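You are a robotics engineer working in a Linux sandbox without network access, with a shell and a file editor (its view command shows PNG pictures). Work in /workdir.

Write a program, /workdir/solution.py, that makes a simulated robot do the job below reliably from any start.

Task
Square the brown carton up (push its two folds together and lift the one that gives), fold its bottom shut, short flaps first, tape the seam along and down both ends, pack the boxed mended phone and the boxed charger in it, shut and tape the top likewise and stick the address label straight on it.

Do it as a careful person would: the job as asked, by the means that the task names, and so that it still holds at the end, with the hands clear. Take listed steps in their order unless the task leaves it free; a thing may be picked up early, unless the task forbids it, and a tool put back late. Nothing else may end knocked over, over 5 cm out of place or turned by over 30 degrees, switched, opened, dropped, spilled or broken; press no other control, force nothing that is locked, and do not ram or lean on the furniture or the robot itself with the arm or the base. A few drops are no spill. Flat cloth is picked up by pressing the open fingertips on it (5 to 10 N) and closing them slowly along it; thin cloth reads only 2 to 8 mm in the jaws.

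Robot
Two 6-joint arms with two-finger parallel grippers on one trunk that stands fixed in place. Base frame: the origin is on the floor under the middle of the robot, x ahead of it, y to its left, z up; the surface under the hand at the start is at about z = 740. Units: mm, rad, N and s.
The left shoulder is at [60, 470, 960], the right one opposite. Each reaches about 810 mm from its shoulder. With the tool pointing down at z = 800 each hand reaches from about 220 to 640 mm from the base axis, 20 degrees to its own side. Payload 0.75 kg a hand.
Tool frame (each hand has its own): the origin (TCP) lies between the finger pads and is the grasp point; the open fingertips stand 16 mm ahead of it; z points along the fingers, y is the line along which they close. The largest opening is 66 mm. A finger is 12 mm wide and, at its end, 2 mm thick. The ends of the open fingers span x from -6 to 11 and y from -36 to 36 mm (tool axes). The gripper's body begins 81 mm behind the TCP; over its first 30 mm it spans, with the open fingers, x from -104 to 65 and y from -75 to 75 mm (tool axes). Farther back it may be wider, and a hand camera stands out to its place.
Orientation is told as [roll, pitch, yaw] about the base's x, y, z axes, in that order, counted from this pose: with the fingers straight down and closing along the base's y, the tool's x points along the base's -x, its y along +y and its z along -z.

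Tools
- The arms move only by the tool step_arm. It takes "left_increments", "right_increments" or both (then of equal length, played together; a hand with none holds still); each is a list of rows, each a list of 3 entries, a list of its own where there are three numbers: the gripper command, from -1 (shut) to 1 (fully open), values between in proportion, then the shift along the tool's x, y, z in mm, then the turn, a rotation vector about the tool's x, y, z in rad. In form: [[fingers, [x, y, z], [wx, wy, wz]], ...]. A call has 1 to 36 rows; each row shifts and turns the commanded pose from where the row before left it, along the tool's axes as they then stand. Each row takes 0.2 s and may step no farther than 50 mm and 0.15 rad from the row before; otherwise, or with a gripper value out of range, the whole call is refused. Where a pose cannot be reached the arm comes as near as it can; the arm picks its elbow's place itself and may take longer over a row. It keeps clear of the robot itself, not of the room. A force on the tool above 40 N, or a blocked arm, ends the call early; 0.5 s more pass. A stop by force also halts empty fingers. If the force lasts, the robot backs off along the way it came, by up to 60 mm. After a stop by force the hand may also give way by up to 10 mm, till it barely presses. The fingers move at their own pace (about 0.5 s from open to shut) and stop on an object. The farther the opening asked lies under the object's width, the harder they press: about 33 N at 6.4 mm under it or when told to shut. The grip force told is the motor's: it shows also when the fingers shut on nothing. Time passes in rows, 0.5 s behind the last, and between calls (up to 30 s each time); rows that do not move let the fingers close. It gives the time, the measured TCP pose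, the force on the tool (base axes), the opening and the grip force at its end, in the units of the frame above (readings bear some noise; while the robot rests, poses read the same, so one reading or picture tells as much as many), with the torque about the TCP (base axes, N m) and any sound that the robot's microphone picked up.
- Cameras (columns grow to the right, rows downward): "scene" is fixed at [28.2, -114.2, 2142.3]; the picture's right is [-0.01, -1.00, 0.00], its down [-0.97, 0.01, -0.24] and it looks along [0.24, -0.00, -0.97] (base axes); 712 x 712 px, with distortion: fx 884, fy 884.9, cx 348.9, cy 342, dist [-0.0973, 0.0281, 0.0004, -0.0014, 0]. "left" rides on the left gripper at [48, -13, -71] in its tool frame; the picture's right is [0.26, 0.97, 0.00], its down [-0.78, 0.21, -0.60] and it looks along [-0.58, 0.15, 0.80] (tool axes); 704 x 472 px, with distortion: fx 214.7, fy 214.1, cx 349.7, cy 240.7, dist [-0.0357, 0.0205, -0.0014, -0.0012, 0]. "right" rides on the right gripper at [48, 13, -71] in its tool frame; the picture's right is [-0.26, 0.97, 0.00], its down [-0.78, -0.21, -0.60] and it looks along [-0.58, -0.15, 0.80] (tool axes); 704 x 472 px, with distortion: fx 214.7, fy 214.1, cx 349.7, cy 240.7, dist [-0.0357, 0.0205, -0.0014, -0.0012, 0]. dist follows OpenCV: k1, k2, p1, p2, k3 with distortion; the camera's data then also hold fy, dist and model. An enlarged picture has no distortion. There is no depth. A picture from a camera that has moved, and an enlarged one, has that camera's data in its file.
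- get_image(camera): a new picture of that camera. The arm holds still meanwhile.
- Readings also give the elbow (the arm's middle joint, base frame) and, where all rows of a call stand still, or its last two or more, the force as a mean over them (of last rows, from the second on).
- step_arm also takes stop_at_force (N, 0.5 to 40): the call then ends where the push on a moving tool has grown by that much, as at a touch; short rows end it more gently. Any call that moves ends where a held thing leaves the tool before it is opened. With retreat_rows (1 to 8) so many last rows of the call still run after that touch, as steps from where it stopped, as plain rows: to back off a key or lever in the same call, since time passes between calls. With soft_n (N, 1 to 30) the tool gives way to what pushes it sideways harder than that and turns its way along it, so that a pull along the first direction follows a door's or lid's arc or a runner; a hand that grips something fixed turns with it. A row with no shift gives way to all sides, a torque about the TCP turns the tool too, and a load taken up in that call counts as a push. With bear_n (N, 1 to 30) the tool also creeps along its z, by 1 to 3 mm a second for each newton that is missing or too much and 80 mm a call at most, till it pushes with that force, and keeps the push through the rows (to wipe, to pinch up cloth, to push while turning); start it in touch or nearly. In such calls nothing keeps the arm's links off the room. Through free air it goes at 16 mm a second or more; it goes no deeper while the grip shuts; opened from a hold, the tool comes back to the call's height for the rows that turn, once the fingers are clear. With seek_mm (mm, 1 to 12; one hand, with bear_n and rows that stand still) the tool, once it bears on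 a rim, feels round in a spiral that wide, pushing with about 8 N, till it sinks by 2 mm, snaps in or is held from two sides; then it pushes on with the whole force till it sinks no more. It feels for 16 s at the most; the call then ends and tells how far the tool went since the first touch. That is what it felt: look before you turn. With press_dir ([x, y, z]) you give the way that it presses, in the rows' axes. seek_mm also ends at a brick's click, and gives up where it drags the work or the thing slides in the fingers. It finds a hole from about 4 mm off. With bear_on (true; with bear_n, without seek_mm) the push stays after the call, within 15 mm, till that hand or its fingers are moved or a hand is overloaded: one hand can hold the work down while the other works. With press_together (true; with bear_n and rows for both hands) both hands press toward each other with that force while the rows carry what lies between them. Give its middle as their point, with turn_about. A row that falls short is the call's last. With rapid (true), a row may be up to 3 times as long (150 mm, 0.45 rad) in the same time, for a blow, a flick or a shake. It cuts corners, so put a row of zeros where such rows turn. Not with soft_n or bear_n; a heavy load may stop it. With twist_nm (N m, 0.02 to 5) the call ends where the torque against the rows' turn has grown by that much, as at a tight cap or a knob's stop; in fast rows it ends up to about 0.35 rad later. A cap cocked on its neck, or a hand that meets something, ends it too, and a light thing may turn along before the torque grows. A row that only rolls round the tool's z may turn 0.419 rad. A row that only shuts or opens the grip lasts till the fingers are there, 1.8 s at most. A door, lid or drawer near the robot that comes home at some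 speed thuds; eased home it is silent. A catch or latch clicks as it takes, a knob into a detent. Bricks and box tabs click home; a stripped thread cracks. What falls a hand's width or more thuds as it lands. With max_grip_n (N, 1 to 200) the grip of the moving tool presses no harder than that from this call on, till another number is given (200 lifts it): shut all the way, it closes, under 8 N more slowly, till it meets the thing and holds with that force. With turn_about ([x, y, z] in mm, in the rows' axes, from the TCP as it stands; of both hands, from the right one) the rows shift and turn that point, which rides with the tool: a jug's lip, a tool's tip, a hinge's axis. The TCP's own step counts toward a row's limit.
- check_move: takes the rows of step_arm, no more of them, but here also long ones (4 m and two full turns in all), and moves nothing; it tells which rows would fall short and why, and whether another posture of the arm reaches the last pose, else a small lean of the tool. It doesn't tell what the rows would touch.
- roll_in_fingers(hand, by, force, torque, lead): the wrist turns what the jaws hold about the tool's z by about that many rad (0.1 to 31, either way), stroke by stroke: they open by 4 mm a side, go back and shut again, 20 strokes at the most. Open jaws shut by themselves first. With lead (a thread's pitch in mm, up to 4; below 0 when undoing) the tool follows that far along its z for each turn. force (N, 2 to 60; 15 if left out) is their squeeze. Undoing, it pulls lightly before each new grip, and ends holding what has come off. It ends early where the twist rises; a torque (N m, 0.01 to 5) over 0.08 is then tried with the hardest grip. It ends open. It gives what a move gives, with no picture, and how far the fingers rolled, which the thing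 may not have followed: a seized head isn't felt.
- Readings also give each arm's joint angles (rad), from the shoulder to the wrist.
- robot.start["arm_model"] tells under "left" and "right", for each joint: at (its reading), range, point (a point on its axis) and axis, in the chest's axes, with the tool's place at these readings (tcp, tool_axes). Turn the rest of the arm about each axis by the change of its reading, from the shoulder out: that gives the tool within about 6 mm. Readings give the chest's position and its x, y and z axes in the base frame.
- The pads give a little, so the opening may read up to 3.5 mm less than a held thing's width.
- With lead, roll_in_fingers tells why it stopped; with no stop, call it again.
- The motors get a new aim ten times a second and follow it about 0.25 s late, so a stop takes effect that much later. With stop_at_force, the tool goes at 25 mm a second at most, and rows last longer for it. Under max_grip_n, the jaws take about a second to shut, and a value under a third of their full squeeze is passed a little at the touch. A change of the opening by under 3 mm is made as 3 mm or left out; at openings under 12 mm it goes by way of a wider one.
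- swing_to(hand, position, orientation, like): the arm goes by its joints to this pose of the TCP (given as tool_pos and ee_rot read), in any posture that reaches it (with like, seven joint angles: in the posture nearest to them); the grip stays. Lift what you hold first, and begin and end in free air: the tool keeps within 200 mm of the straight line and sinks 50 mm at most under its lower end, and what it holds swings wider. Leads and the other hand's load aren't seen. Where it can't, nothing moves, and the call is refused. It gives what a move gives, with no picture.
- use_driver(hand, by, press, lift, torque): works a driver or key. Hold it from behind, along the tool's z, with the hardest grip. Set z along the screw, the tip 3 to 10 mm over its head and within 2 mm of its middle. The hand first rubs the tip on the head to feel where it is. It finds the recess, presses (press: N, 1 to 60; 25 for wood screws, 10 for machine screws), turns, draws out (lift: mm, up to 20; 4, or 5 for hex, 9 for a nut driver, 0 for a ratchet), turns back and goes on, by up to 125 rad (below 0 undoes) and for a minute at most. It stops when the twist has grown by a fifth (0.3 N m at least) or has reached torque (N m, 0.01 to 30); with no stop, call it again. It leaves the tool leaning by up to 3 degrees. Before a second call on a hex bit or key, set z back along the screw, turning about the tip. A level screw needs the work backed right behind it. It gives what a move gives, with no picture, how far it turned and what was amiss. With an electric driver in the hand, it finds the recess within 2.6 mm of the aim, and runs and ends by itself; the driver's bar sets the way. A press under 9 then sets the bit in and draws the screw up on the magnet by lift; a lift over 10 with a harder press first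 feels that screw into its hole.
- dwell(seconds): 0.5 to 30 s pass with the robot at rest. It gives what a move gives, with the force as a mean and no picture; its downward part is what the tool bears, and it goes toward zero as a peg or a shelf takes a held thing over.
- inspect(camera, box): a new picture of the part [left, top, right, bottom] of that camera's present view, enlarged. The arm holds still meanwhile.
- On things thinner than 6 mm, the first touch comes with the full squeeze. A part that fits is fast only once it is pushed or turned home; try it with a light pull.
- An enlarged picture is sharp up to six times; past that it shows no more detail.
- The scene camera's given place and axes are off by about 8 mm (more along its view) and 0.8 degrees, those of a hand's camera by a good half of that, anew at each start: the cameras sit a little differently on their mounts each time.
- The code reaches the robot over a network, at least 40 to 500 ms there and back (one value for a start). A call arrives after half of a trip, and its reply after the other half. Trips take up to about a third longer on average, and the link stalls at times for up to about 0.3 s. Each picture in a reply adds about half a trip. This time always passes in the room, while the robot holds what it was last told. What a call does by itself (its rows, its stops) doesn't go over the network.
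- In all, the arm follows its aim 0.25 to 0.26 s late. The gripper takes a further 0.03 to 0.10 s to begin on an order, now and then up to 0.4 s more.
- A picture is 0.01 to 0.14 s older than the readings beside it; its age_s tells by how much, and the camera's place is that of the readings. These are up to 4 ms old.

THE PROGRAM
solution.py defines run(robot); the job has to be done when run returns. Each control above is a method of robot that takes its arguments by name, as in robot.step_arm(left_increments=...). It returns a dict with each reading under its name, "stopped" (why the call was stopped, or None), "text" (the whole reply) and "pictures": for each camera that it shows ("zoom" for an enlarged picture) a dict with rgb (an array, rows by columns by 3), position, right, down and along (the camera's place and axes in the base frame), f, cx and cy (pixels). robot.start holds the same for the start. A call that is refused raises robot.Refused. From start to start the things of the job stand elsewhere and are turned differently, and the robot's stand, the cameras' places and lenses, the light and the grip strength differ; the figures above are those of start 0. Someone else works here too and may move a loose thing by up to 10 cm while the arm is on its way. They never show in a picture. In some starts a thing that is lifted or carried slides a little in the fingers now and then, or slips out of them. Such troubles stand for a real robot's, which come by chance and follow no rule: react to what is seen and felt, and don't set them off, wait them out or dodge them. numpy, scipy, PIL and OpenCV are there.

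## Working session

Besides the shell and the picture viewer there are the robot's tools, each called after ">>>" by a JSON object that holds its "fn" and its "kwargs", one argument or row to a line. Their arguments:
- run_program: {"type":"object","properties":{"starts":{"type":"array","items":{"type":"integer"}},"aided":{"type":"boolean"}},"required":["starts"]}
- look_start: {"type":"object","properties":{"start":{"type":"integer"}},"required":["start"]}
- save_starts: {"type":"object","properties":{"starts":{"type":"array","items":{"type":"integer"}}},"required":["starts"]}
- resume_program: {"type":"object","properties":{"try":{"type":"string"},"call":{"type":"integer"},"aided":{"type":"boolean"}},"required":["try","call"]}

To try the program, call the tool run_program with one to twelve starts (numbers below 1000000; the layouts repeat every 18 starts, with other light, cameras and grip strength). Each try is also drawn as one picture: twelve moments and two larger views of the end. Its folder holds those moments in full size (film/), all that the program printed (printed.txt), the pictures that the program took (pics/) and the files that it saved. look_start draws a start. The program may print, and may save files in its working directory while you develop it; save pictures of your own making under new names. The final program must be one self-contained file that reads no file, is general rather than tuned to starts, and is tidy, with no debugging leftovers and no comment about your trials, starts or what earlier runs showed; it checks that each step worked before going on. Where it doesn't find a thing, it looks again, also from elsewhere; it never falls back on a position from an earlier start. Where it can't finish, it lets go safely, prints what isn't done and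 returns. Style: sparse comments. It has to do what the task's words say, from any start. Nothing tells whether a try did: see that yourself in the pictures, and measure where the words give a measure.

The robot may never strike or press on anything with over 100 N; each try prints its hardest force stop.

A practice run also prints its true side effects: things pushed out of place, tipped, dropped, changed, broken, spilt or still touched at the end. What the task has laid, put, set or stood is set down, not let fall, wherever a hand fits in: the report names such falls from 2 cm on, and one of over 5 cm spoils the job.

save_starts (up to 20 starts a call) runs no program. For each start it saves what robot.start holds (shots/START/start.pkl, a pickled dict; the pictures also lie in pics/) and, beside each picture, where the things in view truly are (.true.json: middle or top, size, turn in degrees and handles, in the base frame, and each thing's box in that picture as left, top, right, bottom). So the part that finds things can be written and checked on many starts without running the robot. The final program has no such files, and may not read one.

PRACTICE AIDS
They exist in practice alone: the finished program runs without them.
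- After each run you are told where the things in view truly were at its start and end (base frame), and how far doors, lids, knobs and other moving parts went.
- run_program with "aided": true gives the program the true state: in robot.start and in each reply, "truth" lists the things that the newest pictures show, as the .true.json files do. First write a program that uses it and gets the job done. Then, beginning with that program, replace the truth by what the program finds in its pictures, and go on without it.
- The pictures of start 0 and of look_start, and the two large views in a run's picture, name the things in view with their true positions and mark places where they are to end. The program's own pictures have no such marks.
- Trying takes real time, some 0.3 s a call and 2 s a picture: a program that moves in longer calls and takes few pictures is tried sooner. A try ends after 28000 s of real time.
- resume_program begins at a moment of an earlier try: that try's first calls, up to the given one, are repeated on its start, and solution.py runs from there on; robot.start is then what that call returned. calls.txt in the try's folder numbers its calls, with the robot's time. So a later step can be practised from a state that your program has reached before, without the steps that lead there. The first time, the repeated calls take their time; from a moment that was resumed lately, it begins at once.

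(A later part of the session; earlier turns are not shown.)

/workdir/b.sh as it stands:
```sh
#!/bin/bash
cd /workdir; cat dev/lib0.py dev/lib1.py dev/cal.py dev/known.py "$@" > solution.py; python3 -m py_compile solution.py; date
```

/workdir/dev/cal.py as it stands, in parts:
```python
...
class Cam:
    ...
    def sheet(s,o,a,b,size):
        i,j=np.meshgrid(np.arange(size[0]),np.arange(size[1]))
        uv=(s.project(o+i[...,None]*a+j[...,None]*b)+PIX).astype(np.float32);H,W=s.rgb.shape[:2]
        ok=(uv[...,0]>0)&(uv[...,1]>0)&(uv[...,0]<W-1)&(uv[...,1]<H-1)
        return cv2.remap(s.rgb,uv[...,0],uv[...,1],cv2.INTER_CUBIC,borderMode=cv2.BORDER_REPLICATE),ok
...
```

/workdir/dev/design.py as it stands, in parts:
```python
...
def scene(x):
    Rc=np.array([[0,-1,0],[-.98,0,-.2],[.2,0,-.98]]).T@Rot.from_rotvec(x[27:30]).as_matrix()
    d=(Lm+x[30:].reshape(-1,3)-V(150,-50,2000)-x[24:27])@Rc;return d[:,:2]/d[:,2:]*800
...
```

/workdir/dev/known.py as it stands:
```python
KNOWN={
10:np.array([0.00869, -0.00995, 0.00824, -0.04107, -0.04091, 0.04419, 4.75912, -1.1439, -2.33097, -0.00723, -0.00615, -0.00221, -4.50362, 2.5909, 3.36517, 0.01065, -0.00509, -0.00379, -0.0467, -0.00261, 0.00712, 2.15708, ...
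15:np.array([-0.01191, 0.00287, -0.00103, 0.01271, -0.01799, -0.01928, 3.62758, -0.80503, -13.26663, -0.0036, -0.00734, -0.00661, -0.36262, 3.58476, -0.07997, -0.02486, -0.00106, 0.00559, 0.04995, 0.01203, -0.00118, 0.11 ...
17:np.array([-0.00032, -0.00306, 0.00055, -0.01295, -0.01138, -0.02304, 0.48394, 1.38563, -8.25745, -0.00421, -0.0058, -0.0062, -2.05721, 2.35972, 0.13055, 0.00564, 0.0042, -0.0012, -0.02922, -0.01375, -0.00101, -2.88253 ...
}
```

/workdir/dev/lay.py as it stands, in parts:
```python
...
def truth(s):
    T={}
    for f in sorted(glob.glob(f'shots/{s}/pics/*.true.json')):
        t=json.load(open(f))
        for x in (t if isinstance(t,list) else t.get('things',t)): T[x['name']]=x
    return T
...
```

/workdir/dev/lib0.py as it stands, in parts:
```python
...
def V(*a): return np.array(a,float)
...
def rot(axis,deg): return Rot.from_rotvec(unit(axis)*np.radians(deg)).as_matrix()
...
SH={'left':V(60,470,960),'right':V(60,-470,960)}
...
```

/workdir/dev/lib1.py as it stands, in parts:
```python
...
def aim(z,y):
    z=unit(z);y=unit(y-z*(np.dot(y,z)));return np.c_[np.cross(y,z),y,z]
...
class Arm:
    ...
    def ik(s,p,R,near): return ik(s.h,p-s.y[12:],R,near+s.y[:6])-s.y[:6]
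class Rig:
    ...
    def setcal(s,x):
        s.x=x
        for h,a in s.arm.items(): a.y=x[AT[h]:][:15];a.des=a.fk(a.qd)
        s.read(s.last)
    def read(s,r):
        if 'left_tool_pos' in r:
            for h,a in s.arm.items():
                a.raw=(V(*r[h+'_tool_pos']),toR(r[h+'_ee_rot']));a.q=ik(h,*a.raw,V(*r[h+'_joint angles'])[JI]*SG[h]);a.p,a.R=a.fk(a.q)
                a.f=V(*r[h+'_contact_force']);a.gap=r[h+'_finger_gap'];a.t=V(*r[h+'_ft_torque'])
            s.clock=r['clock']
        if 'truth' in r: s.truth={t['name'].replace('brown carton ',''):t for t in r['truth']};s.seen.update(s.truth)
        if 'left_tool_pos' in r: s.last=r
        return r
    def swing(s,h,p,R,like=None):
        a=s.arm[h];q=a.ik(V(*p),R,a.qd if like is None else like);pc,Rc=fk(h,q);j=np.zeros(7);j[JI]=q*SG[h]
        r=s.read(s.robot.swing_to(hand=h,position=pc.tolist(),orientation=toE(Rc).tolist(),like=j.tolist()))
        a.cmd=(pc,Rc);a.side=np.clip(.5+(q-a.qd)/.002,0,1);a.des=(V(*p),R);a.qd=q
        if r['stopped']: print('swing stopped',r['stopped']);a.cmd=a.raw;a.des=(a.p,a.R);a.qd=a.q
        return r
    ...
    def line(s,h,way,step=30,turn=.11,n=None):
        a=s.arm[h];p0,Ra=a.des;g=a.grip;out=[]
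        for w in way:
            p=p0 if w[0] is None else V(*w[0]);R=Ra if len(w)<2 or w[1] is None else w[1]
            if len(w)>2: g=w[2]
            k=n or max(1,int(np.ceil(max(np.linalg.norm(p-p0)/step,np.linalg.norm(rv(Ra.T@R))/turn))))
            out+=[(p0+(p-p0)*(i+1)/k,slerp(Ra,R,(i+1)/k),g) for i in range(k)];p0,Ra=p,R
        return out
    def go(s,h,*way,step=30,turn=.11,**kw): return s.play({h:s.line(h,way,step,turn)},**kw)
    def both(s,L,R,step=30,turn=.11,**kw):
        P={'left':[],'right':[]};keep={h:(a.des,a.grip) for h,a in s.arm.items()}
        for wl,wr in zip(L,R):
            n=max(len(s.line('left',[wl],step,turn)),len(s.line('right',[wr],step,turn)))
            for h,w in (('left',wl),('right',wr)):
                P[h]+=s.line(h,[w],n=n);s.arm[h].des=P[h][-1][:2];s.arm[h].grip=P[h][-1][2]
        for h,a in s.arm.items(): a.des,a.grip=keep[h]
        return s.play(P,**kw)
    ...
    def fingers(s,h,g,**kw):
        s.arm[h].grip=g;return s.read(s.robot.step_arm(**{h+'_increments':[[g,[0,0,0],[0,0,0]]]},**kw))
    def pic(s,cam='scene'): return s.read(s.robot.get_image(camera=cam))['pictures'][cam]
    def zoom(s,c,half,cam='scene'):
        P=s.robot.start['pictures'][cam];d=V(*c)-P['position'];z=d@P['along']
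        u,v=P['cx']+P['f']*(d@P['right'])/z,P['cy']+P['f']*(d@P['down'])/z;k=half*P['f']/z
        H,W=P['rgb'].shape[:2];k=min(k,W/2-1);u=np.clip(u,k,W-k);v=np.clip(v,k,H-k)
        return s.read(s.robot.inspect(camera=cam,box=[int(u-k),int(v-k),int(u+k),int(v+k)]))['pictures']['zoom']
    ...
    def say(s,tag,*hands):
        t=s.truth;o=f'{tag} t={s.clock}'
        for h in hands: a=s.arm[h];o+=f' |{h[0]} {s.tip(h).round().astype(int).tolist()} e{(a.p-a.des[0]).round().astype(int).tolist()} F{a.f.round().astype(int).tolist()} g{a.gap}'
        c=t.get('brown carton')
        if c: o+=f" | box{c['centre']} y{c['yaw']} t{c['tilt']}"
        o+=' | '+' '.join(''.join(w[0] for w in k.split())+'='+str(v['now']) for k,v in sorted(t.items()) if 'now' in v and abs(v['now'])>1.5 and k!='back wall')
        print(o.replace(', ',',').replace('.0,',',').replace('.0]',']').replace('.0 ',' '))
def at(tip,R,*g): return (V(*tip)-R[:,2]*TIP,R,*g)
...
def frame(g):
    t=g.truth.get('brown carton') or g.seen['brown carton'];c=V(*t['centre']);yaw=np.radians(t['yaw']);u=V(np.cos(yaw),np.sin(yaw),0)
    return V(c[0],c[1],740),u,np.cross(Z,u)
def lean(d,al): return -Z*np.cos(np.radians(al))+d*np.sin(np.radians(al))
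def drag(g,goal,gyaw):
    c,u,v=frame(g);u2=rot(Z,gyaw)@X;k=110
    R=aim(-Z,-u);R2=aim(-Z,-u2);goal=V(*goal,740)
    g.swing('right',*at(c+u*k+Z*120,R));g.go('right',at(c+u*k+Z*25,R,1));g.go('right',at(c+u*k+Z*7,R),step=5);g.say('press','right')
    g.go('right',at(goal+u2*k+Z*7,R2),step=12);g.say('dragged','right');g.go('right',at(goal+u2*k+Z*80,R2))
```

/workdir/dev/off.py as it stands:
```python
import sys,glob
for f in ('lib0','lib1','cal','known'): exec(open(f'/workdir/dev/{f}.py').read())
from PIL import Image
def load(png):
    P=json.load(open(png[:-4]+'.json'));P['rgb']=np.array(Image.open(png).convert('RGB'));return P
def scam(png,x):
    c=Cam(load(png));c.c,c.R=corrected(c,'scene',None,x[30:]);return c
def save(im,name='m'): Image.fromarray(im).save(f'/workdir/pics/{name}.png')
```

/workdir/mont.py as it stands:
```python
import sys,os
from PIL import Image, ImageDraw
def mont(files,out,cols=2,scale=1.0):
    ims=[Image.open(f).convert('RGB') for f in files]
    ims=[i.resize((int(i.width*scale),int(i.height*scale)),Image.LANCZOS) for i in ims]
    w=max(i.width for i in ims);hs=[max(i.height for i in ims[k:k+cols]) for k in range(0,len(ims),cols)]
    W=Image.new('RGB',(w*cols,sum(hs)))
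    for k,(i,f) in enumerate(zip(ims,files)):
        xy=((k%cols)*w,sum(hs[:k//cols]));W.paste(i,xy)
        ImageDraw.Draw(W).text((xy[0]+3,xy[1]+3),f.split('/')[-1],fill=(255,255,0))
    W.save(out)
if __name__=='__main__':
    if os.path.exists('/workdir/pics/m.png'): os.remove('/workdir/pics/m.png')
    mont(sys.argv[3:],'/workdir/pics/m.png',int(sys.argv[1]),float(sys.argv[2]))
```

>>> {"fn": "run_program", "kwargs": {
  "starts": [17],
  "aided": true
}}

```text
start 17: the program ran to its end; ended at 48 s after 28 calls; force stops 0; side effects: ship gun is still touched; picture: runs/015_start17/film.png
truly, at the start (base frame, mm): brown carton middle [435.0, -138.0, 742.0], turned -92.0 degrees; boxed mended phone middle [252.0, 91.0, 765.0], turned -98.0 degrees; brown carton inside top [390.0, -136.0, 818.0], turned -92.0 degrees; boxed charger middle [347.0, 77.0, 755.0], turned 167.0 degrees; address label middle [523.0, 110.0, 815.0], turned -62.0 degrees; brown carton back wall middle [430.0, -288.0, 751.0], turned to 178.0 degrees (shut 90.0, open 0.0); brown carton back bottom flap middle [341.0, -285.0, 751.0], turned to 0.0 degrees (shut 90.0, open 0.0); brown carton back top flap middle [518.0, -291.0, 751.0], turned to 0.0 degrees (shut 90.0, open 0.0); brown carton front bottom flap middle [346.0, -135.0, 742.0], turned to 0.0 degrees (shut 90.0, open 0.0); brown carton left wall middle [436.0, -103.0, 748.0], turned to 2.0 degrees (shut 90.0, open 0.0); brown carton left bottom flap middle [351.0, -100.0, 748.0], turned to 0.0 degrees (shut 90.0, open 0.0); brown carton front top flap middle [523.0, -141.0, 742.0], turned to 0.0 degrees (shut 90.0, open 0.0); brown carton left top flap middle [521.0, -106.0, 748.0], turned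 to 0.0 degrees (shut 90.0, open 0.0); label feeder middle [546.0, 122.0, 777.0], turned -62.0 degrees; red tape gun middle [394.0, -521.0, 769.0], turned 10.0 degrees; leaflet middle [716.0, -282.0, 873.0], turned -97.0 degrees
truly, at the end (base frame, mm): brown carton middle [435.0, -138.0, 742.0], turned -92.0 degrees; boxed mended phone middle [252.0, 91.0, 765.0], turned -98.0 degrees; brown carton inside top [390.0, -136.0, 818.0], turned -92.0 degrees; boxed charger middle [347.0, 77.0, 755.0], turned 167.0 degrees; address label middle [523.0, 110.0, 815.0], turned -62.0 degrees; red tape gun middle [423.0, -310.0, 961.0], turned 111.0 degrees; brown carton back wall middle [430.0, -288.0, 751.0], turned to 178.0 degrees (shut 90.0, open 0.0); brown carton back top flap middle [518.0, -291.0, 751.0], turned to 0.0 degrees (shut 90.0, open 0.0); brown carton back bottom flap middle [341.0, -285.0, 751.0], turned to 0.0 degrees (shut 90.0, open 0.0); leaflet middle [716.0, -282.0, 873.0], turned -97.0 degrees; brown carton front top flap middle [523.0, -141.0, 742.0], turned to 0.0 degrees (shut 90.0, open 0.0); brown carton front bottom flap middle [346.0, -135.0, 742.0], turned to 0.0 degrees (shut 90.0, open 0.0); brown carton left wall middle [436.0, -103.0, 748.0], turned to 2.0 degrees (shut 90.0, open 0.0); brown carton left top flap middle [521.0, -106.0, 748.0], turned to 0.0 degrees (shut 90.0, open 0.0); red dust blower middle [450.0, 555.0, 800.0], turned -90.0 degrees; brown carton left bottom flap middle [351.0, -100.0, 748.0], turned to 0.0 degrees (shut 90.0, open 0.0)
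truly, parts that move: brown carton back wall turns from 90 (shut) to 0 (open) degrees: 178 at the start, 178 to 178 on the way, 178 at the end; brown carton back bottom flap turns from 90 (shut) to 0 (open) degrees: 0 at the start, 0 to 0 on the way, 0 at the end; brown carton back top flap turns from 90 (shut) to 0 (open) degrees: 0 at the start, 0 to 0 on the way, 0 at the end; brown carton front bottom flap turns from 90 (shut) to 0 (open) degrees: 0 at the start, 0 to 0 on the way, 0 at the end; brown carton left wall turns from 90 (shut) to 0 (open) degrees: 2 at the start, 2 to 2 on the way, 2 at the end; brown carton left bottom flap turns from 90 (shut) to 0 (open) degrees: 0 at the start, 0 to 0 on the way, 0 at the end; brown carton front top flap turns from 90 (shut) to 0 (open) degrees: 0 at the start, 0 to 0 on the way, 0 at the end; brown carton left top flap turns from 90 (shut) to 0 (open) degrees: 0 at the start, 0 to 0 on the way, 0 at the end
4] g 22.0 c[-49.3  16.4 105.6] h[-15.2  -1.   17.5] tilt41 [435.0, -138.0, 742.0]
arc55 19.9 e [-1. -0. -1.] er [-0.1  0.2  0.2] F [-4.5  1.6 -1.4] T [-0.09, 0.29, 0.11] g 21.8 c[ -9.9  15.9 117.2] h[-11.8  -1.2  23.6] tilt56 [435.0, -138.0, 742.0]
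hard 21.0 e [ 1. -0. -0.] er [-0.1  0.2  0.1] F [-4.6  0.3 -2.6] T [-0.1, 0.27, 0.02] g 21.7 c[-10.1  16.1 117. ] h[-11.4  -1.2  24.2] tilt56 [435.0, -138.0, 742.0]
lift 22.7 e [-1.  1. -8.] er [-0.1  1.1  0.2] F [ 1.3 -0.8 -8. ] T [-0.14, 0.15, -0.02] g 21.7 c[  4.8  17.  117.5] h[-9.6 -1.1 24.7] tilt65 [435.0, -138.0, 742.0]
over 27.2 e [ 0. -2. -5.] er [-0.4  0.1 -0. ] F [-5.2 -3.2 -5.2] T [-0.29, 0.11, 0.04] g 21.7 c[  5.7  16.7 116.1] h[-8.1  0.1 23.8] tilt98 [435.0, -138.0, 742.0]
dz5 30.3 e [1. 4. 4.] er [ 0.8 -0.1 -0.2] F [ 1.5 -0.2  8.2] T [0.18, 0.26, 0.08] g 21.7 c[  6.   17.4 116.2] h[-8.3 -0.  24.5] tilt98 [435.0, -138.0, 742.0]
dz0 31.4 e [1. 5. 7.] er [ 1.2 -0.4 -0.3] F [ 3.2 -0.1 12.8] T [0.46, 0.26, 0.12] g 21.7 c[  7.1  18.5 115.8] h[-8.8  0.1 23.3] tilt98 [435.0, -138.0, 742.0]
dz-3 32.4 e [1. 4. 6.] er [ 1.2 -0.3 -0.3] F [ 1.9 -1.1 10.5] T [0.53, 0.23, 0.05] g 22.0 c[  7.2  23.1 114.2] h[-8.6  0.6 23. ] tilt98 [435.0, -138.0, 742.0]
dz-6 33.4 e [0. 4. 7.] er [ 1.2 -0.3 -0.3] F [ 0.8 -1.9  9.1] T [0.49, 0.28, 0.11] g 22.2 c[  7.   24.  114.1] h[-8.8  0.1 23.4] tilt98 [435.0, -138.0, 742.0]
dz-9 34.5 e [1. 5. 7.] er [ 1.3 -0.3 -0.4] F [ 2.9 -0.3 10.8] T [0.62, 0.19, 0.1] g 22.4 c[  8.2  26.7 113.2] h[-7.8  0.9 22.4] tilt98 [435.0, -138.0, 742.0]
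k20 36.2 e [-0.  3.  6.] er [ 1.1 -0.2 -0.3] F [5.4 3.6 3.4] T [0.68, -0.1, -0.11] g 22.6 c[  7.8  28.3 111.8] h[-8.   1.2 22.9] tilt98 [435.0, -138.0, 742.0]
k50 38.3 e [1. 4. 7.] er [ 1.1 -0.1 -0.4] F [6.1 2.7 4.6] T [0.66, -0.1, -0.13] g 22.6 c[  8.2  28.2 113. ] h[-8.6  1.6 23.2] tilt98 [435.0, -138.0, 742.0]
k100 41.1 e [0. 3. 6.] er [ 1.2 -0.3 -0.4] F [7.1 1.1 4.5] T [0.68, -0.11, -0.13] g 22.6 c[  7.4  28.4 112.6] h[-8.5  2.  22.7] tilt98 [435.0, -138.0, 746.0]
up10 43.4 e [-0. -2. -2.] er [-0.5  0.3 -0.2] F [-0.9  1.  -6.7] T [-0.21, -0.16, -0.08] g 21.7 c[  7.5  18.4 115.7] h[-8.3  0.5 23.9] tilt99 [435.0, -138.0, 745.0]
up30 45.1 e [ 0. -3. -5.] er [-0.6  0.8 -0.2] F [ 1.   1.  -6.8] T [-0.24, -0.22, -0.05] g 21.7 c[  7.2  18.1 115.8] h[-8.9  0.1 24. ] tilt99 [435.0, -138.0, 742.0]
up60 47.1 e [ 2. -3. -5.] er [-0.5  0.8 -0.4] F [ 1.7  1.5 -6.8] T [-0.28, -0.2, -0.03] g 21.7 c[  6.9  18.1 115.8] h[-8.3  0.1 23.9] tilt99 [435.0, -138.0, 742.0]
```

```bash
cd /workdir && head -4 runs/015_start17/printed.txt; python3 mont.py 2 0.9 $(ls runs/015_start17/pics/*zoom.png | tail -2) $(ls runs/015_start17/pics/*right.png | tail -2)
```

```text
at 10.3 e [-1. -0. -0.] er [ 0.2  0.3 -0.2] F [ 1.5 -1.7  2.7] T [0.06, 0.07, 0.05] g 66.0 c[-105.1   17.6   17.9] h[-13.1   0.3   2.1] tilt0 [435.0, -138.0, 742.0]
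shut 13.8 e [-2.  0. -2.] er [ 0.2  0.4 -0.3] F [1.5 0.5 4.3] T [0.07, 0.02, -0.03] g 21.8 c[-106.6   17.1   16.4] h[-14.5  -1.4   0.7] tilt0 [435.0, -138.0, 742.0]
arc20 16.2 e [-2. -0. -1.] er [0.1 0.4 0.1] F [ 0.1 -0.6 -6.8] T [-0.24, 0.01, 0.0] g 21.8 c[-89.2  16.2  68.7] h[-16.9  -1.6   9.4] tilt21 [435.0, -138.0, 742.0]
arc40 18.1 e [-1.  0. -1.] er [0.1 0.4 0.3] F [ 0.7 -0.4 -7. ] T [-0.31, 0.01, -0.04] g 22.0 c[-49.3  16.4 105.6] h[-15.2  -1.   17.5] tilt41 [435.0, -138.0, 742.0]
```

View /workdir/pics/m.png

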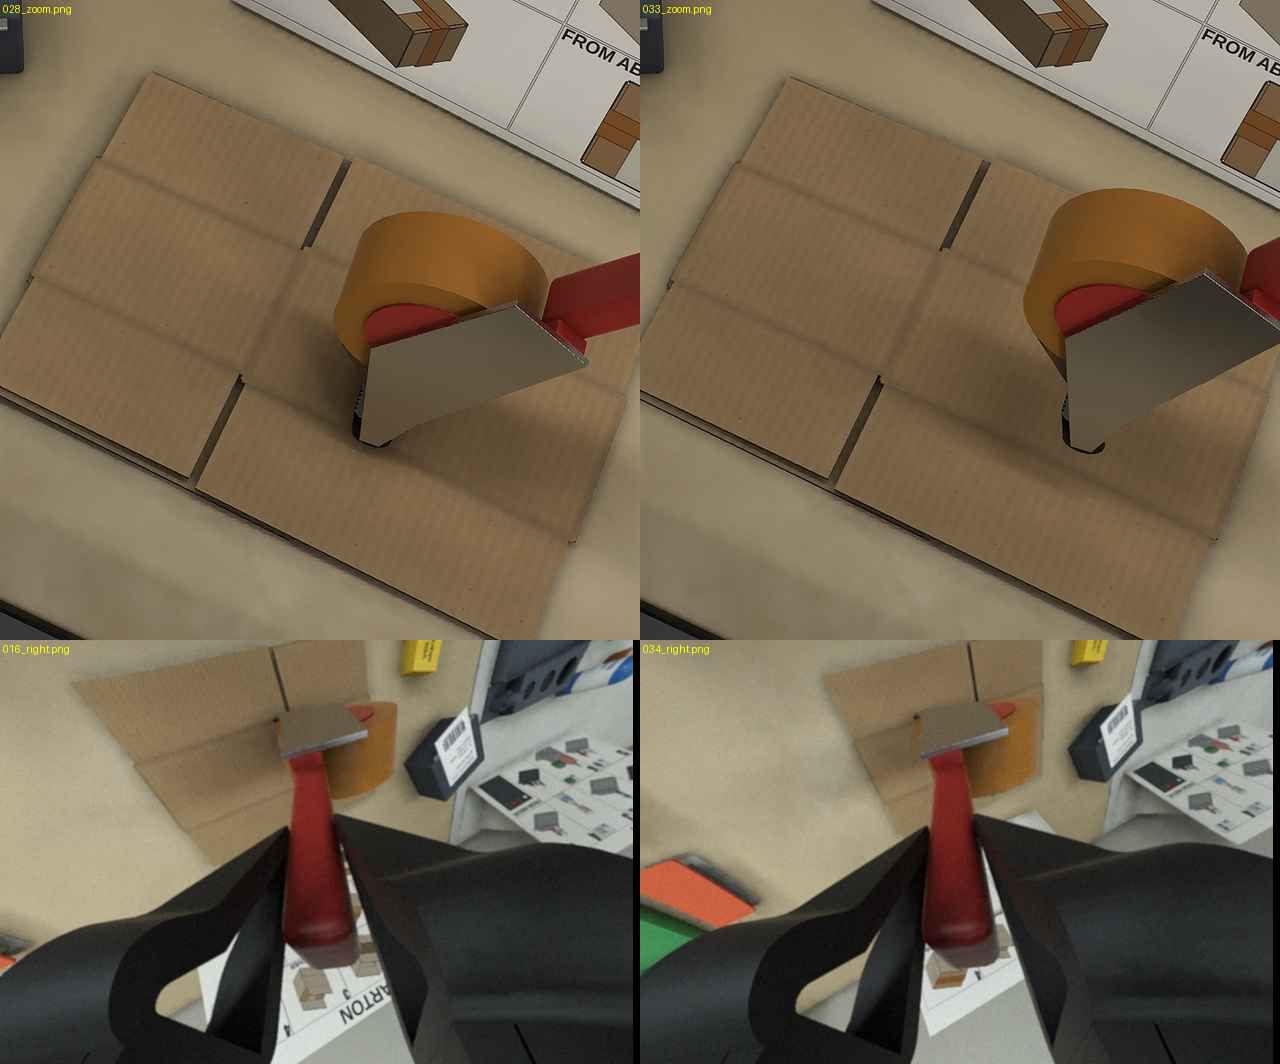

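```bash
cd /workdir && tail -3 runs/015_start17/calls.txt | cut -c1-200; cat > dev/e10.py <<'EOF'
def gsay(g,tag):
    t=g.truth.get('red tape gun');a=g.arm['right'];o=''
    if t:
        c=a.R.T@(V(*t['centre'])-a.p);h=a.R.T@(V(*t['handles'][0])-a.p);o=f"c{c} h{h}"
    b=g.truth.get('brown carton')
    print(tag,g.clock,'e',(a.p-a.des[0]).round(),'F',a.f,'g',a.gap,o,b and b['centre'],g.last.get('sound') or '')
def run(robot):
    g=Rig(robot);g.setcal(KNOWN[17]);g.arm['right'].grip=-1
    c=V(435,-138,740);u=rot(Z,-92)@X;v=np.cross(Z,u)
    def hold(roller,al,w):
        R=aim(lean(-w,al),-w)@rot(Y,-3);return (roller-R@V(13,-33.5,258),R)
    S=c-u*35+Z*(10+12)
    g.swing('right',*hold(S+Z*70+u*100,0,-v));g.pic()
    for al,dz in ((0,-4),(30,-6),(-25,-6)):
        g.go('right',hold(S+v*10+Z*30,al,-v),step=20);g.go('right',hold(S+v*10+Z*dz,al,-v),step=5);gsay(g,f'on{al}')
        g.go('right',hold(S-v*70+Z*dz,al,-v),step=5);gsay(g,'rolled')
        g.go('right',hold(S-v*70+Z*40,al,-v),step=8);gsay(g,'up');g.zoom(S,130);g.pic()
    print(g.last['text'])
EOF
./b.sh dev/e10.py
```

```text
26 47.1 s step_arm
27 47.5 s inspect
28 48.0 s get_image
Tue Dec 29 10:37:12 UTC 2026
```

>>> {"fn": "resume_program", "kwargs": {
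  "try": "015_start17",
  "call": 28,
  "aided": true
}}

```text
start 17: the program crashed; ended at 62 s after 6 calls; force stops 0; side effects: ship gun is still touched; picture: runs/016_start17/film.png
truly, at the start (base frame, mm): brown carton middle [435.0, -138.0, 742.0], turned -92.0 degrees; boxed mended phone middle [252.0, 91.0, 765.0], turned -98.0 degrees; brown carton inside top [390.0, -136.0, 818.0], turned -92.0 degrees; boxed charger middle [347.0, 77.0, 755.0], turned 167.0 degrees; address label middle [523.0, 110.0, 815.0], turned -62.0 degrees; brown carton back wall middle [430.0, -288.0, 751.0], turned to 178.0 degrees (shut 90.0, open 0.0); brown carton back bottom flap middle [341.0, -285.0, 751.0], turned to 0.0 degrees (shut 90.0, open 0.0); brown carton back top flap middle [518.0, -291.0, 751.0], turned to 0.0 degrees (shut 90.0, open 0.0); brown carton front bottom flap middle [346.0, -135.0, 742.0], turned to 0.0 degrees (shut 90.0, open 0.0); brown carton left wall middle [436.0, -103.0, 748.0], turned to 2.0 degrees (shut 90.0, open 0.0); brown carton left bottom flap middle [351.0, -100.0, 748.0], turned to 0.0 degrees (shut 90.0, open 0.0); brown carton front top flap middle [523.0, -141.0, 742.0], turned to 0.0 degrees (shut 90.0, open 0.0); brown carton left top flap middle [521.0, -106.0, 748.0], turned to 0.0 degrees (shut 90.0, open 0.0); label feeder middle [546.0, 122.0, 777.0], turned -62.0 degrees; red tape gun middle [394.0, -521.0, 769.0], turned 10.0 degrees; leaflet middle [716.0, -282.0, 873.0], turned -97.0 degrees
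truly, at the end (base frame, mm): brown carton middle [435.0, -138.0, 742.0], turned -92.0 degrees; boxed mended phone middle [252.0, 91.0, 765.0], turned -98.0 degrees; brown carton inside top [390.0, -136.0, 818.0], turned -92.0 degrees; boxed charger middle [347.0, 77.0, 755.0], turned 167.0 degrees; address label middle [523.0, 110.0, 815.0], turned -62.0 degrees; red tape gun middle [415.0, -102.0, 939.0], turned 108.0 degrees; brown carton left wall middle [436.0, -103.0, 748.0], turned to 2.0 degrees (shut 90.0, open 0.0); brown carton left bottom flap middle [351.0, -100.0, 748.0], turned to 0.4 degrees (shut 90.0, open 0.0); brown carton front bottom flap middle [346.0, -135.0, 742.0], turned to 0.0 degrees (shut 90.0, open 0.0); brown carton left top flap middle [521.0, -106.0, 748.0], turned to 0.0 degrees (shut 90.0, open 0.0); brown carton front top flap middle [523.0, -141.0, 742.0], turned to 0.0 degrees (shut 90.0, open 0.0); brown carton back wall middle [430.0, -288.0, 751.0], turned to 178.0 degrees (shut 90.0, open 0.0); brown carton back bottom flap middle [341.0, -285.0, 751.0], turned to 0.0 degrees (shut 90.0, open 0.0); brown carton back top flap middle [518.0, -291.0, 751.0], turned to 0.0 degrees (shut 90.0, open 0.0); label feeder middle [546.0, 122.0, 777.0], turned -62.0 degrees; red dust blower middle [450.0, 555.0, 800.0], turned -90.0 degrees
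truly, parts that move: brown carton back wall turns from 90 (shut) to 0 (open) degrees: 178 at the start, 178 to 178 on the way, 178 at the end; brown carton back bottom flap turns from 90 (shut) to 0 (open) degrees: 0 at the start, 0 to 0 on the way, 0 at the end; brown carton back top flap turns from 90 (shut) to 0 (open) degrees: 0 at the start, 0 to 0 on the way, 0 at the end; brown carton front bottom flap turns from 90 (shut) to 0 (open) degrees: 0 at the start, 0 to 0 on the way, 0 at the end; brown carton left wall turns from 90 (shut) to 0 (open) degrees: 2 at the start, 2 to 2 on the way, 2 at the end; brown carton left bottom flap turns from 90 (shut) to 0 (open) degrees: 0 at the start, 0 to 0.4 on the way, 0.4 at the end; brown carton front top flap turns from 90 (shut) to 0 (open) degrees: 0 at the start, 0 to 0 on the way, 0 at the end; brown carton left top flap turns from 90 (shut) to 0 (open) degrees: 0 at the start, 0 to 0 on the way, 0 at the end
IK right [ 479.7 -104.  1050.3] [0.71, 0.9, 0.2, -0.01, 2.09, 2.31]
IK right [ 479.7 -104.  1016.3] [0.71, 0.95, 0.2, -0.01, 2.04, 2.31]
on0 55.8 e [-12.  -8.   4.] F [-2.5 -2.3  9.2] g 21.7 c[  6.9  16.9 116.4] h[-6.5  1.2 23.6] [435.0, -138.0, 742.0] 
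IK right [ 459.7 -103.3 1016.3] [0.74, 0.94, 0.2, -0.01, 2.05, 2.33]
rolled 59.9 e [1. 1. 4.] F [7.6 7.6 5.7] g 21.7 c[  5.8  15.6 116.9] h[-7.3  0.7 23.2] [435.0, -138.0, 742.0] 
up 62.0 e [-0.  1. -5.] F [-8.  -8.7 -9.1] g 21.7 c[  5.8  16.3 116.9] h[-7.3  1.1 23.6] [435.0, -138.0, 742.0] 
Traceback (most recent call last):
  File "solution.py", line 274, in run
    g.go('right',hold(S-v*70+Z*40,al,-v),step=8);gsay(g,'up');g.zoom(S,130);g.pic()
                                                              ~~~~~~^^^^^^^
  File "solution.py", line 146, in zoom
    P=s.robot.start['pictures'][cam];d=V(*c)-P['position'];z=d@P['along']
      ~~~~~~~~~~~~~~~~~~~~~~~~~^^^^^
KeyError: 'scene'
```

```bash
cd /workdir && python3 - <<'EOF'
import re
s=open('dev/lib1.py').read()
s=s.replace("P=s.robot.start['pictures'][cam];d=","P=s.scene;d=")
s=s.replace("        if 'left_tool_pos' in r: s.last=r\n","        if 'left_tool_pos' in r: s.last=r\n        if 'scene' in r.get('pictures',{}): s.scene=r['pictures']['scene']\n")
open('dev/lib1.py','w').write(s)
EOF
./b.sh dev/e10.py
```

```text
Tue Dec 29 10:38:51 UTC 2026
```

>>> {"fn": "resume_program", "kwargs": {
  "try": "015_start17",
  "call": 28,
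  "aided": true
}}

```text
start 17: the program ran to its end; ended at 89 s after 20 calls; force stops 0; side effects: ship gun is still touched; picture: runs/017_start17/film.png
truly, at the start (base frame, mm): brown carton middle [435.0, -138.0, 742.0], turned -92.0 degrees; boxed mended phone middle [252.0, 91.0, 765.0], turned -98.0 degrees; brown carton inside top [390.0, -136.0, 818.0], turned -92.0 degrees; boxed charger middle [347.0, 77.0, 755.0], turned 167.0 degrees; address label middle [523.0, 110.0, 815.0], turned -62.0 degrees; brown carton back wall middle [430.0, -288.0, 751.0], turned to 178.0 degrees (shut 90.0, open 0.0); brown carton back bottom flap middle [341.0, -285.0, 751.0], turned to 0.0 degrees (shut 90.0, open 0.0); brown carton back top flap middle [518.0, -291.0, 751.0], turned to 0.0 degrees (shut 90.0, open 0.0); brown carton front bottom flap middle [346.0, -135.0, 742.0], turned to 0.0 degrees (shut 90.0, open 0.0); brown carton left wall middle [436.0, -103.0, 748.0], turned to 2.0 degrees (shut 90.0, open 0.0); brown carton left bottom flap middle [351.0, -100.0, 748.0], turned to 0.0 degrees (shut 90.0, open 0.0); brown carton front top flap middle [523.0, -141.0, 742.0], turned to 0.0 degrees (shut 90.0, open 0.0); brown carton left top flap middle [521.0, -106.0, 748.0], turned to 0.0 degrees (shut 90.0, open 0.0); label feeder middle [546.0, 122.0, 777.0], turned -62.0 degrees; red tape gun middle [394.0, -521.0, 769.0], turned 10.0 degrees; leaflet middle [716.0, -282.0, 873.0], turned -97.0 degrees
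truly, at the end (base frame, mm): brown carton middle [435.0, -138.0, 742.0], turned -92.0 degrees; boxed mended phone middle [252.0, 91.0, 765.0], turned -98.0 degrees; boxed charger middle [347.0, 77.0, 755.0], turned 167.0 degrees; address label middle [523.0, 110.0, 815.0], turned -62.0 degrees; red tape gun middle [407.0, -138.0, 871.0], turned 152.0 degrees; brown carton left wall middle [437.0, -103.0, 748.0], turned to 2.0 degrees (shut 90.0, open 0.0); brown carton left top flap middle [521.0, -106.0, 748.0], turned to 0.0 degrees (shut 90.0, open 0.0); brown carton left bottom flap middle [352.0, -100.0, 748.0], turned to 0.4 degrees (shut 90.0, open 0.0); brown carton front top flap middle [524.0, -141.0, 742.0], turned to 0.0 degrees (shut 90.0, open 0.0); brown carton front bottom flap middle [346.0, -135.0, 742.0], turned to -0.0 degrees (shut 90.0, open 0.0); brown carton back wall middle [430.0, -288.0, 751.0], turned to 178.0 degrees (shut 90.0, open 0.0); brown carton back top flap middle [519.0, -291.0, 751.0], turned to 0.0 degrees (shut 90.0, open 0.0); brown carton back bottom flap middle [341.0, -284.0, 751.0], turned to 0.0 degrees (shut 90.0, open 0.0); leaflet middle [716.0, -282.0, 873.0], turned -97.0 degrees; label feeder middle [546.0, 122.0, 777.0], turned -62.0 degrees; red dust blower middle [450.0, 555.0, 800.0], turned -90.0 degrees
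truly, parts that move: brown carton back wall turns from 90 (shut) to 0 (open) degrees: 178 at the start, 178 to 178 on the way, 178 at the end; brown carton back bottom flap turns from 90 (shut) to 0 (open) degrees: 0 at the start, 0 to 0 on the way, 0 at the end; brown carton back top flap turns from 90 (shut) to 0 (open) degrees: 0 at the start, 0 to 0 on the way, 0 at the end; brown carton front bottom flap turns from 90 (shut) to 0 (open) degrees: 0 at the start, 0 to 0 on the way, -0 at the end; brown carton left wall turns from 90 (shut) to 0 (open) degrees: 2 at the start, 2 to 2 on the way, 2 at the end; brown carton left bottom flap turns from 90 (shut) to 0 (open) degrees: 0 at the start, 0 to 0.6 on the way, 0.4 at the end; brown carton front top flap turns from 90 (shut) to 0 (open) degrees: 0 at the start, 0 to 0 on the way, 0 at the end; brown carton left top flap turns from 90 (shut) to 0 (open) degrees: 0 at the start, 0 to 0 on the way, 0 at the end
IK right [ 479.7 -104.  1050.3] [0.71, 0.9, 0.2, -0.01, 2.09, 2.31]
IK right [ 479.7 -104.  1016.3] [0.71, 0.95, 0.2, -0.01, 2.04, 2.31]
on0 55.8 e [-11.  -8.   4.] F [-3.2 -4.2  7.7] g 21.8 c[  4.2  14.8 116.3] h[-7.2  0.9 23.3] None 
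IK right [ 459.7 -103.3 1016.3] [0.74, 0.94, 0.2, -0.01, 2.05, 2.33]
rolled 59.9 e [1. 1. 2.] F [8.5 8.5 5.4] g 22.0 c[  3.5  13.1 116.2] h[-7.   0.7 22.5] None 
up 62.1 e [-1.  1. -5.] F [-8.5 -8.4 -9.9] g 22.0 c[  4.2  13.4 117.3] h[-7.8  0.7 23. ] None 
on30 67.6 e [1. 2. 5.] F [-0.4  1.3  6.1] g 21.7 c[  3.9  17.6 116.5] h[-7.4  1.5 23.4] [435.0, -138.0, 742.0] 
IK right [266.2 -96.6 996.5] [1.28, 0.17, 1.66, -0.52, 1.29, 3.06]
rolled 71.7 e [ 3. -0.  3.] F [2.1 6.2 1.7] g 21.7 c[  4.9  19.3 115.7] h[-7.5  0.4 23.5] [435.0, -138.0, 742.0] 
up 73.7 e [-3.  2. -7.] F [ 1.2  0.8 -7.4] g 21.7 c[  5.   19.2 116.6] h[-8.1  0.8 23.4] [435.0, -138.0, 742.0] 
IK right [ 585.7 -107.7 1012. ] [0.53, 1.06, 0.2, 0.27, 2.28, 2.25]
IK right [ 585.7 -107.7  976. ] [0.53, 1.1, 0.2, 0.26, 2.24, 2.24]
on-25 81.6 e [-109.  -76.  -22.] F [ 9.9 -1.4 19.8] g 25.6 c[ 29.9   1.8 109.4] h[-4.4 -1.3 20.6] [435.0, -138.0, 742.0] 
IK right [ 505.7 -104.9  976. ] [0.6, 1.08, 0.2, 0.3, 2.25, 2.33]
rolled 86.0 e [-60. -40. -12.] F [-2.1 -1.5 -4.5] g 22.6 c[ 23.9  10.  110.2] h[-5.2  0.5 20.2] [435.0, -138.0, 742.0] 
IK right [ 505.7 -104.9 1022. ] [0.6, 1.01, 0.2, 0.31, 2.31, 2.35]
up 88.0 e [-69. -46. -43.] F [ 9.8  6.4 -3.6] g 21.8 c[ 18.4  18.8 111.1] h[-6.1  0.6 20.3] [435.0, -138.0, 742.0] 
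clock: 88.0
left_tool_pos: [217.8, 572.2, 1140.7]
left_ee_rot: [-0.026, -0.459, 0.564]
left_contact_force: [-0.4, 0.1, -0.5]
left_ft_torque: [0.01, -0.04, 0.0]
left_finger_gap: 66.0
left_gripper_force: 0.1
left_joint angles: [-0.637, -0.819, 0.0, 2.009, 0.059, 1.496, -0.072]
left_elbow: [-83.0, 363.9, 1208.0]
right_tool_pos: [439.6, -154.6, 983.0]
right_ee_rot: [-0.464, -0.037, -1.578]
right_contact_force: [9.8, 6.4, -3.6]
right_ft_torque: [-0.03, -0.13, 0.0]
right_finger_gap: 21.8
right_gripper_force: 27.7
right_joint angles: [0.6, 0.941, 0.0, 0.382, 0.288, 2.204, 2.311]
right_elbow: [289.2, -312.9, 1087.9]
right hand out of reach, approached as far as the arm can: row 6 (row 6: joint 5 at its end (1 is at the shoulder); short by 7.0 mm and 0.0 rad)
right joints allow a turn about the tool's z of: [0.698, -5.236]
chest position: [0.1, -0.1, 959.8]
chest axes: [[1.0, 0.0, -0.0001], [0.0, 1.0, 0.0], [0.0001, 0.0, 1.0]]
```

```bash
cd /workdir && python3 mont.py 3 0.65 $(ls runs/017_start17/pics/*zoom.png | tail -3)
```

```text
(no output)
```

View /workdir/pics/m.png

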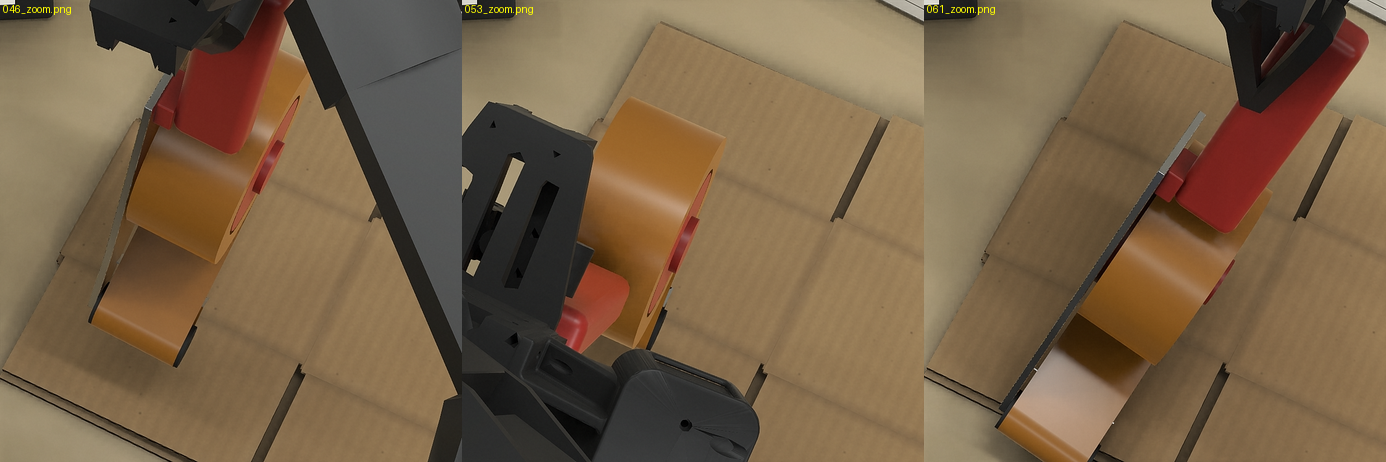

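```bash
cd /workdir && python3 - <<'EOF'
exec(open('/workdir/dev/off.py').read())
out=[]
for s in (10,15):
    f=sorted(glob.glob(f'runs/008_start{s}/pics/*scene.png'))[1];cam=scam(f,KNOWN[s]);print(cam.c)
    k=2;im,_=cam.sheet(V(850,600,740),-Y*k,-X*k,(700,460));im=im.copy()
    for x in range(0,900,100): cv2.line(im,(0,(850-x)//k),(15,(850-x)//k),(0,255,255));cv2.putText(im,str(x),(16,(850-x)//k+4),0,.35,(0,255,255))
    for y in range(-700,600,100): cv2.putText(im,str(y),((600-y)//k-10,12),0,.35,(0,255,255))
    out.append(im)
save(np.hstack(out))
EOF
ls runs/008_start15/film
```

```text
[ 100.   -57.3 1704. ]
[ 251.2   25.  1730.8]
00_0s.png
01_5s.png
02_10s.png
03_16s.png
04_22s.png
05_27s.png
06_27s.png
07_32s.png
08_38s.png
09_43s.png
10_52s.png
11_52s.png
```

View /workdir/pics/m.png

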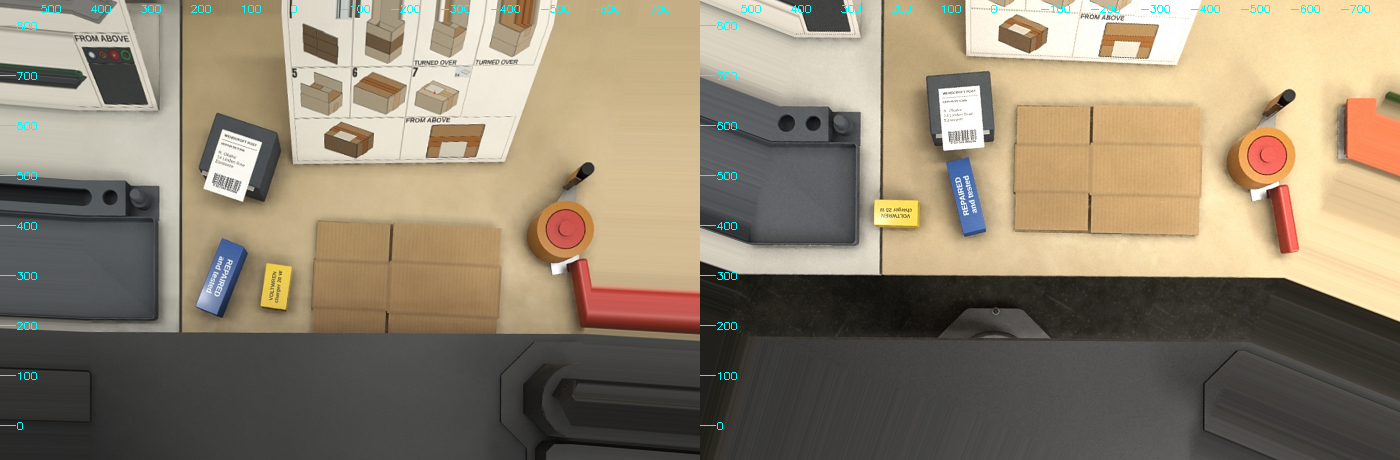

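```bash
cd /workdir
cat > dev/h.py <<'EOF'
class Counted:
    def __init__(s,robot,n): s.r=robot;s.n=n;s.start=robot.start;s.Refused=robot.Refused
    def __getattr__(s,k):
        f=getattr(s.r,k)
        def call(**kw):
            s.n+=1;return f(**kw)
        return call
def run(robot):
    import base64
    todo=list(STEPS)
    if RESUME:
        name,n,st=pickle.loads(base64.b64decode(RESUME));g=Rig.__new__(Rig);g.__dict__.update(st)
        g.arm={h:Arm(h) for h in SH}
        for h in SH: g.arm[h].__dict__.update(st['arm'][h])
        g.robot=Counted(robot,n);todo=todo[[f.__name__ for f in todo].index(name):] if name!='end' else AFTER
        g.pic()
    else: g=Rig(Counted(robot,0))
    def mark(name):
        st={k:v for k,v in g.__dict__.items() if k not in('robot','last','scene')};st['arm']={h:a.__dict__ for h,a in g.arm.items()}
        pickle.dump((name,g.robot.n,st),open(f'mark_{name}.pkl','wb'))
    for f in todo: mark(f.__name__);f(g)
    mark('end')
EOF
cat > b.sh <<'EOF'
#!/bin/bash
cd /workdir; R="RESUME=None"
if [ "$1" = -r ]; then
  f=$(find runs/$2* -name "mark_$3.pkl" | head -1)
  R=$(python3 -c "
import base64,pickle,sys
n,c,st=pickle.load(open('$f','rb'));print('RESUME=%r'%base64.b64encode(pickle.dumps(('$4' or n,c,st))));print('call',c,file=sys.stderr)")
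  shift 4
fi
(cat dev/lib0.py dev/lib1.py dev/cal.py dev/known.py "$@"; echo "$R"; cat dev/h.py) > solution.py; python3 -m py_compile solution.py; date
EOF
cat > dev/s1.py <<'EOF'
def setup(g): g.setcal(KNOWN[17]);g.pic()
def shove(g,name,goal):
    t=g.seen[name];c=V(*t['centre']);d=rot(Z,t['yaw'])@X;n=np.cross(Z,d)
    R=min((aim(-Z,n),aim(-Z,-n)),key=lambda R:abs(g.arm['left'].ik(c,R,V(0,0,1,0,1,0))[5]))
    c[2]+=t['size'][2]/2-8
    g.go('left',(c+Z*100,R,1));g.go('left',(c,),step=15);g.fingers('left',-1,max_grip_n=20)
    g.go('left',(c+Z*60,),(V(*goal,c[2]+60),aim(-Z,Y)),(V(*goal,c[2]+1),),step=20);g.fingers('left',1,max_grip_n=200);g.go('left',(V(*goal,c[2]+100),))
def clear(g):
    shove(g,'boxed mended phone',(275,215));shove(g,'boxed charger',(400,220))
    drag(g,(345,-120),-90)
def square(g):
    g.pic();c,u,v=frame(g);A=c-u*110
    def pose(th,pre,shift,tl,tr,low):
        a=A+u*shift;k=a+u*(220+150*np.cos(np.radians(th)))+Z*(150*np.sin(np.radians(th))+5)
        RR=aim(lean(-u,tr),-u)
        return at(a+u*(pre*.4-2),aim(lean(u,tl),-u),-1),at(k-u*(pre*.6-2-3.6*np.sin(np.radians(th)))-Z*low+RR[:,1]*33,RR,1)
    def to(*ps,step=8):
        P=[pose(*p) for p in ps];g.both([p[0] for p in P],[p[1] for p in P],step=step)
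    l,r=pose(2,-20,0,28,12,0)
    g.both([(l[0]+Z*100,*l[1:]),(l[0]+Z*20,*l[1:])],[(r[0]+Z*60,*r[1:]),(r[0]+Z*20,*r[1:])])
    to((2,-20,0,28,12,0),(2,-4,0,28,12,0),step=6)
    to((2,14,0,28,12,0),(2,28,0,28,12,0),step=4)
    for p in ((7,28,0,28,12,0),(14,28,0,28,14,0),(22,24,0,28,16,0),(30,20,0,28,18,0),(40,14,0,30,20,0),(50,10,0,33,22,2),(70,6,10,38,25,6),(90,4,20,45,25,10)):
        to(p);g.say(f'th{p[0]}','left','right')
    g.A=A+u*20;g.u=u
def creases(g):
    u,A=g.u,g.A;a=g.arm['right']
    p=a.des[0];g.go('right',(p+u*30-Z*3,),(p+u*60+Z*10,),step=6);g.say('rel','left','right')
    g.go('right',(p+u*70+Z*50,));g.read(g.robot.dwell(seconds=5));g.say('rel','left','right')
STEPS=[setup,clear,square,creases]
EOF
./b.sh dev/s1.py
```

```text
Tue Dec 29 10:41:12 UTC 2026
```

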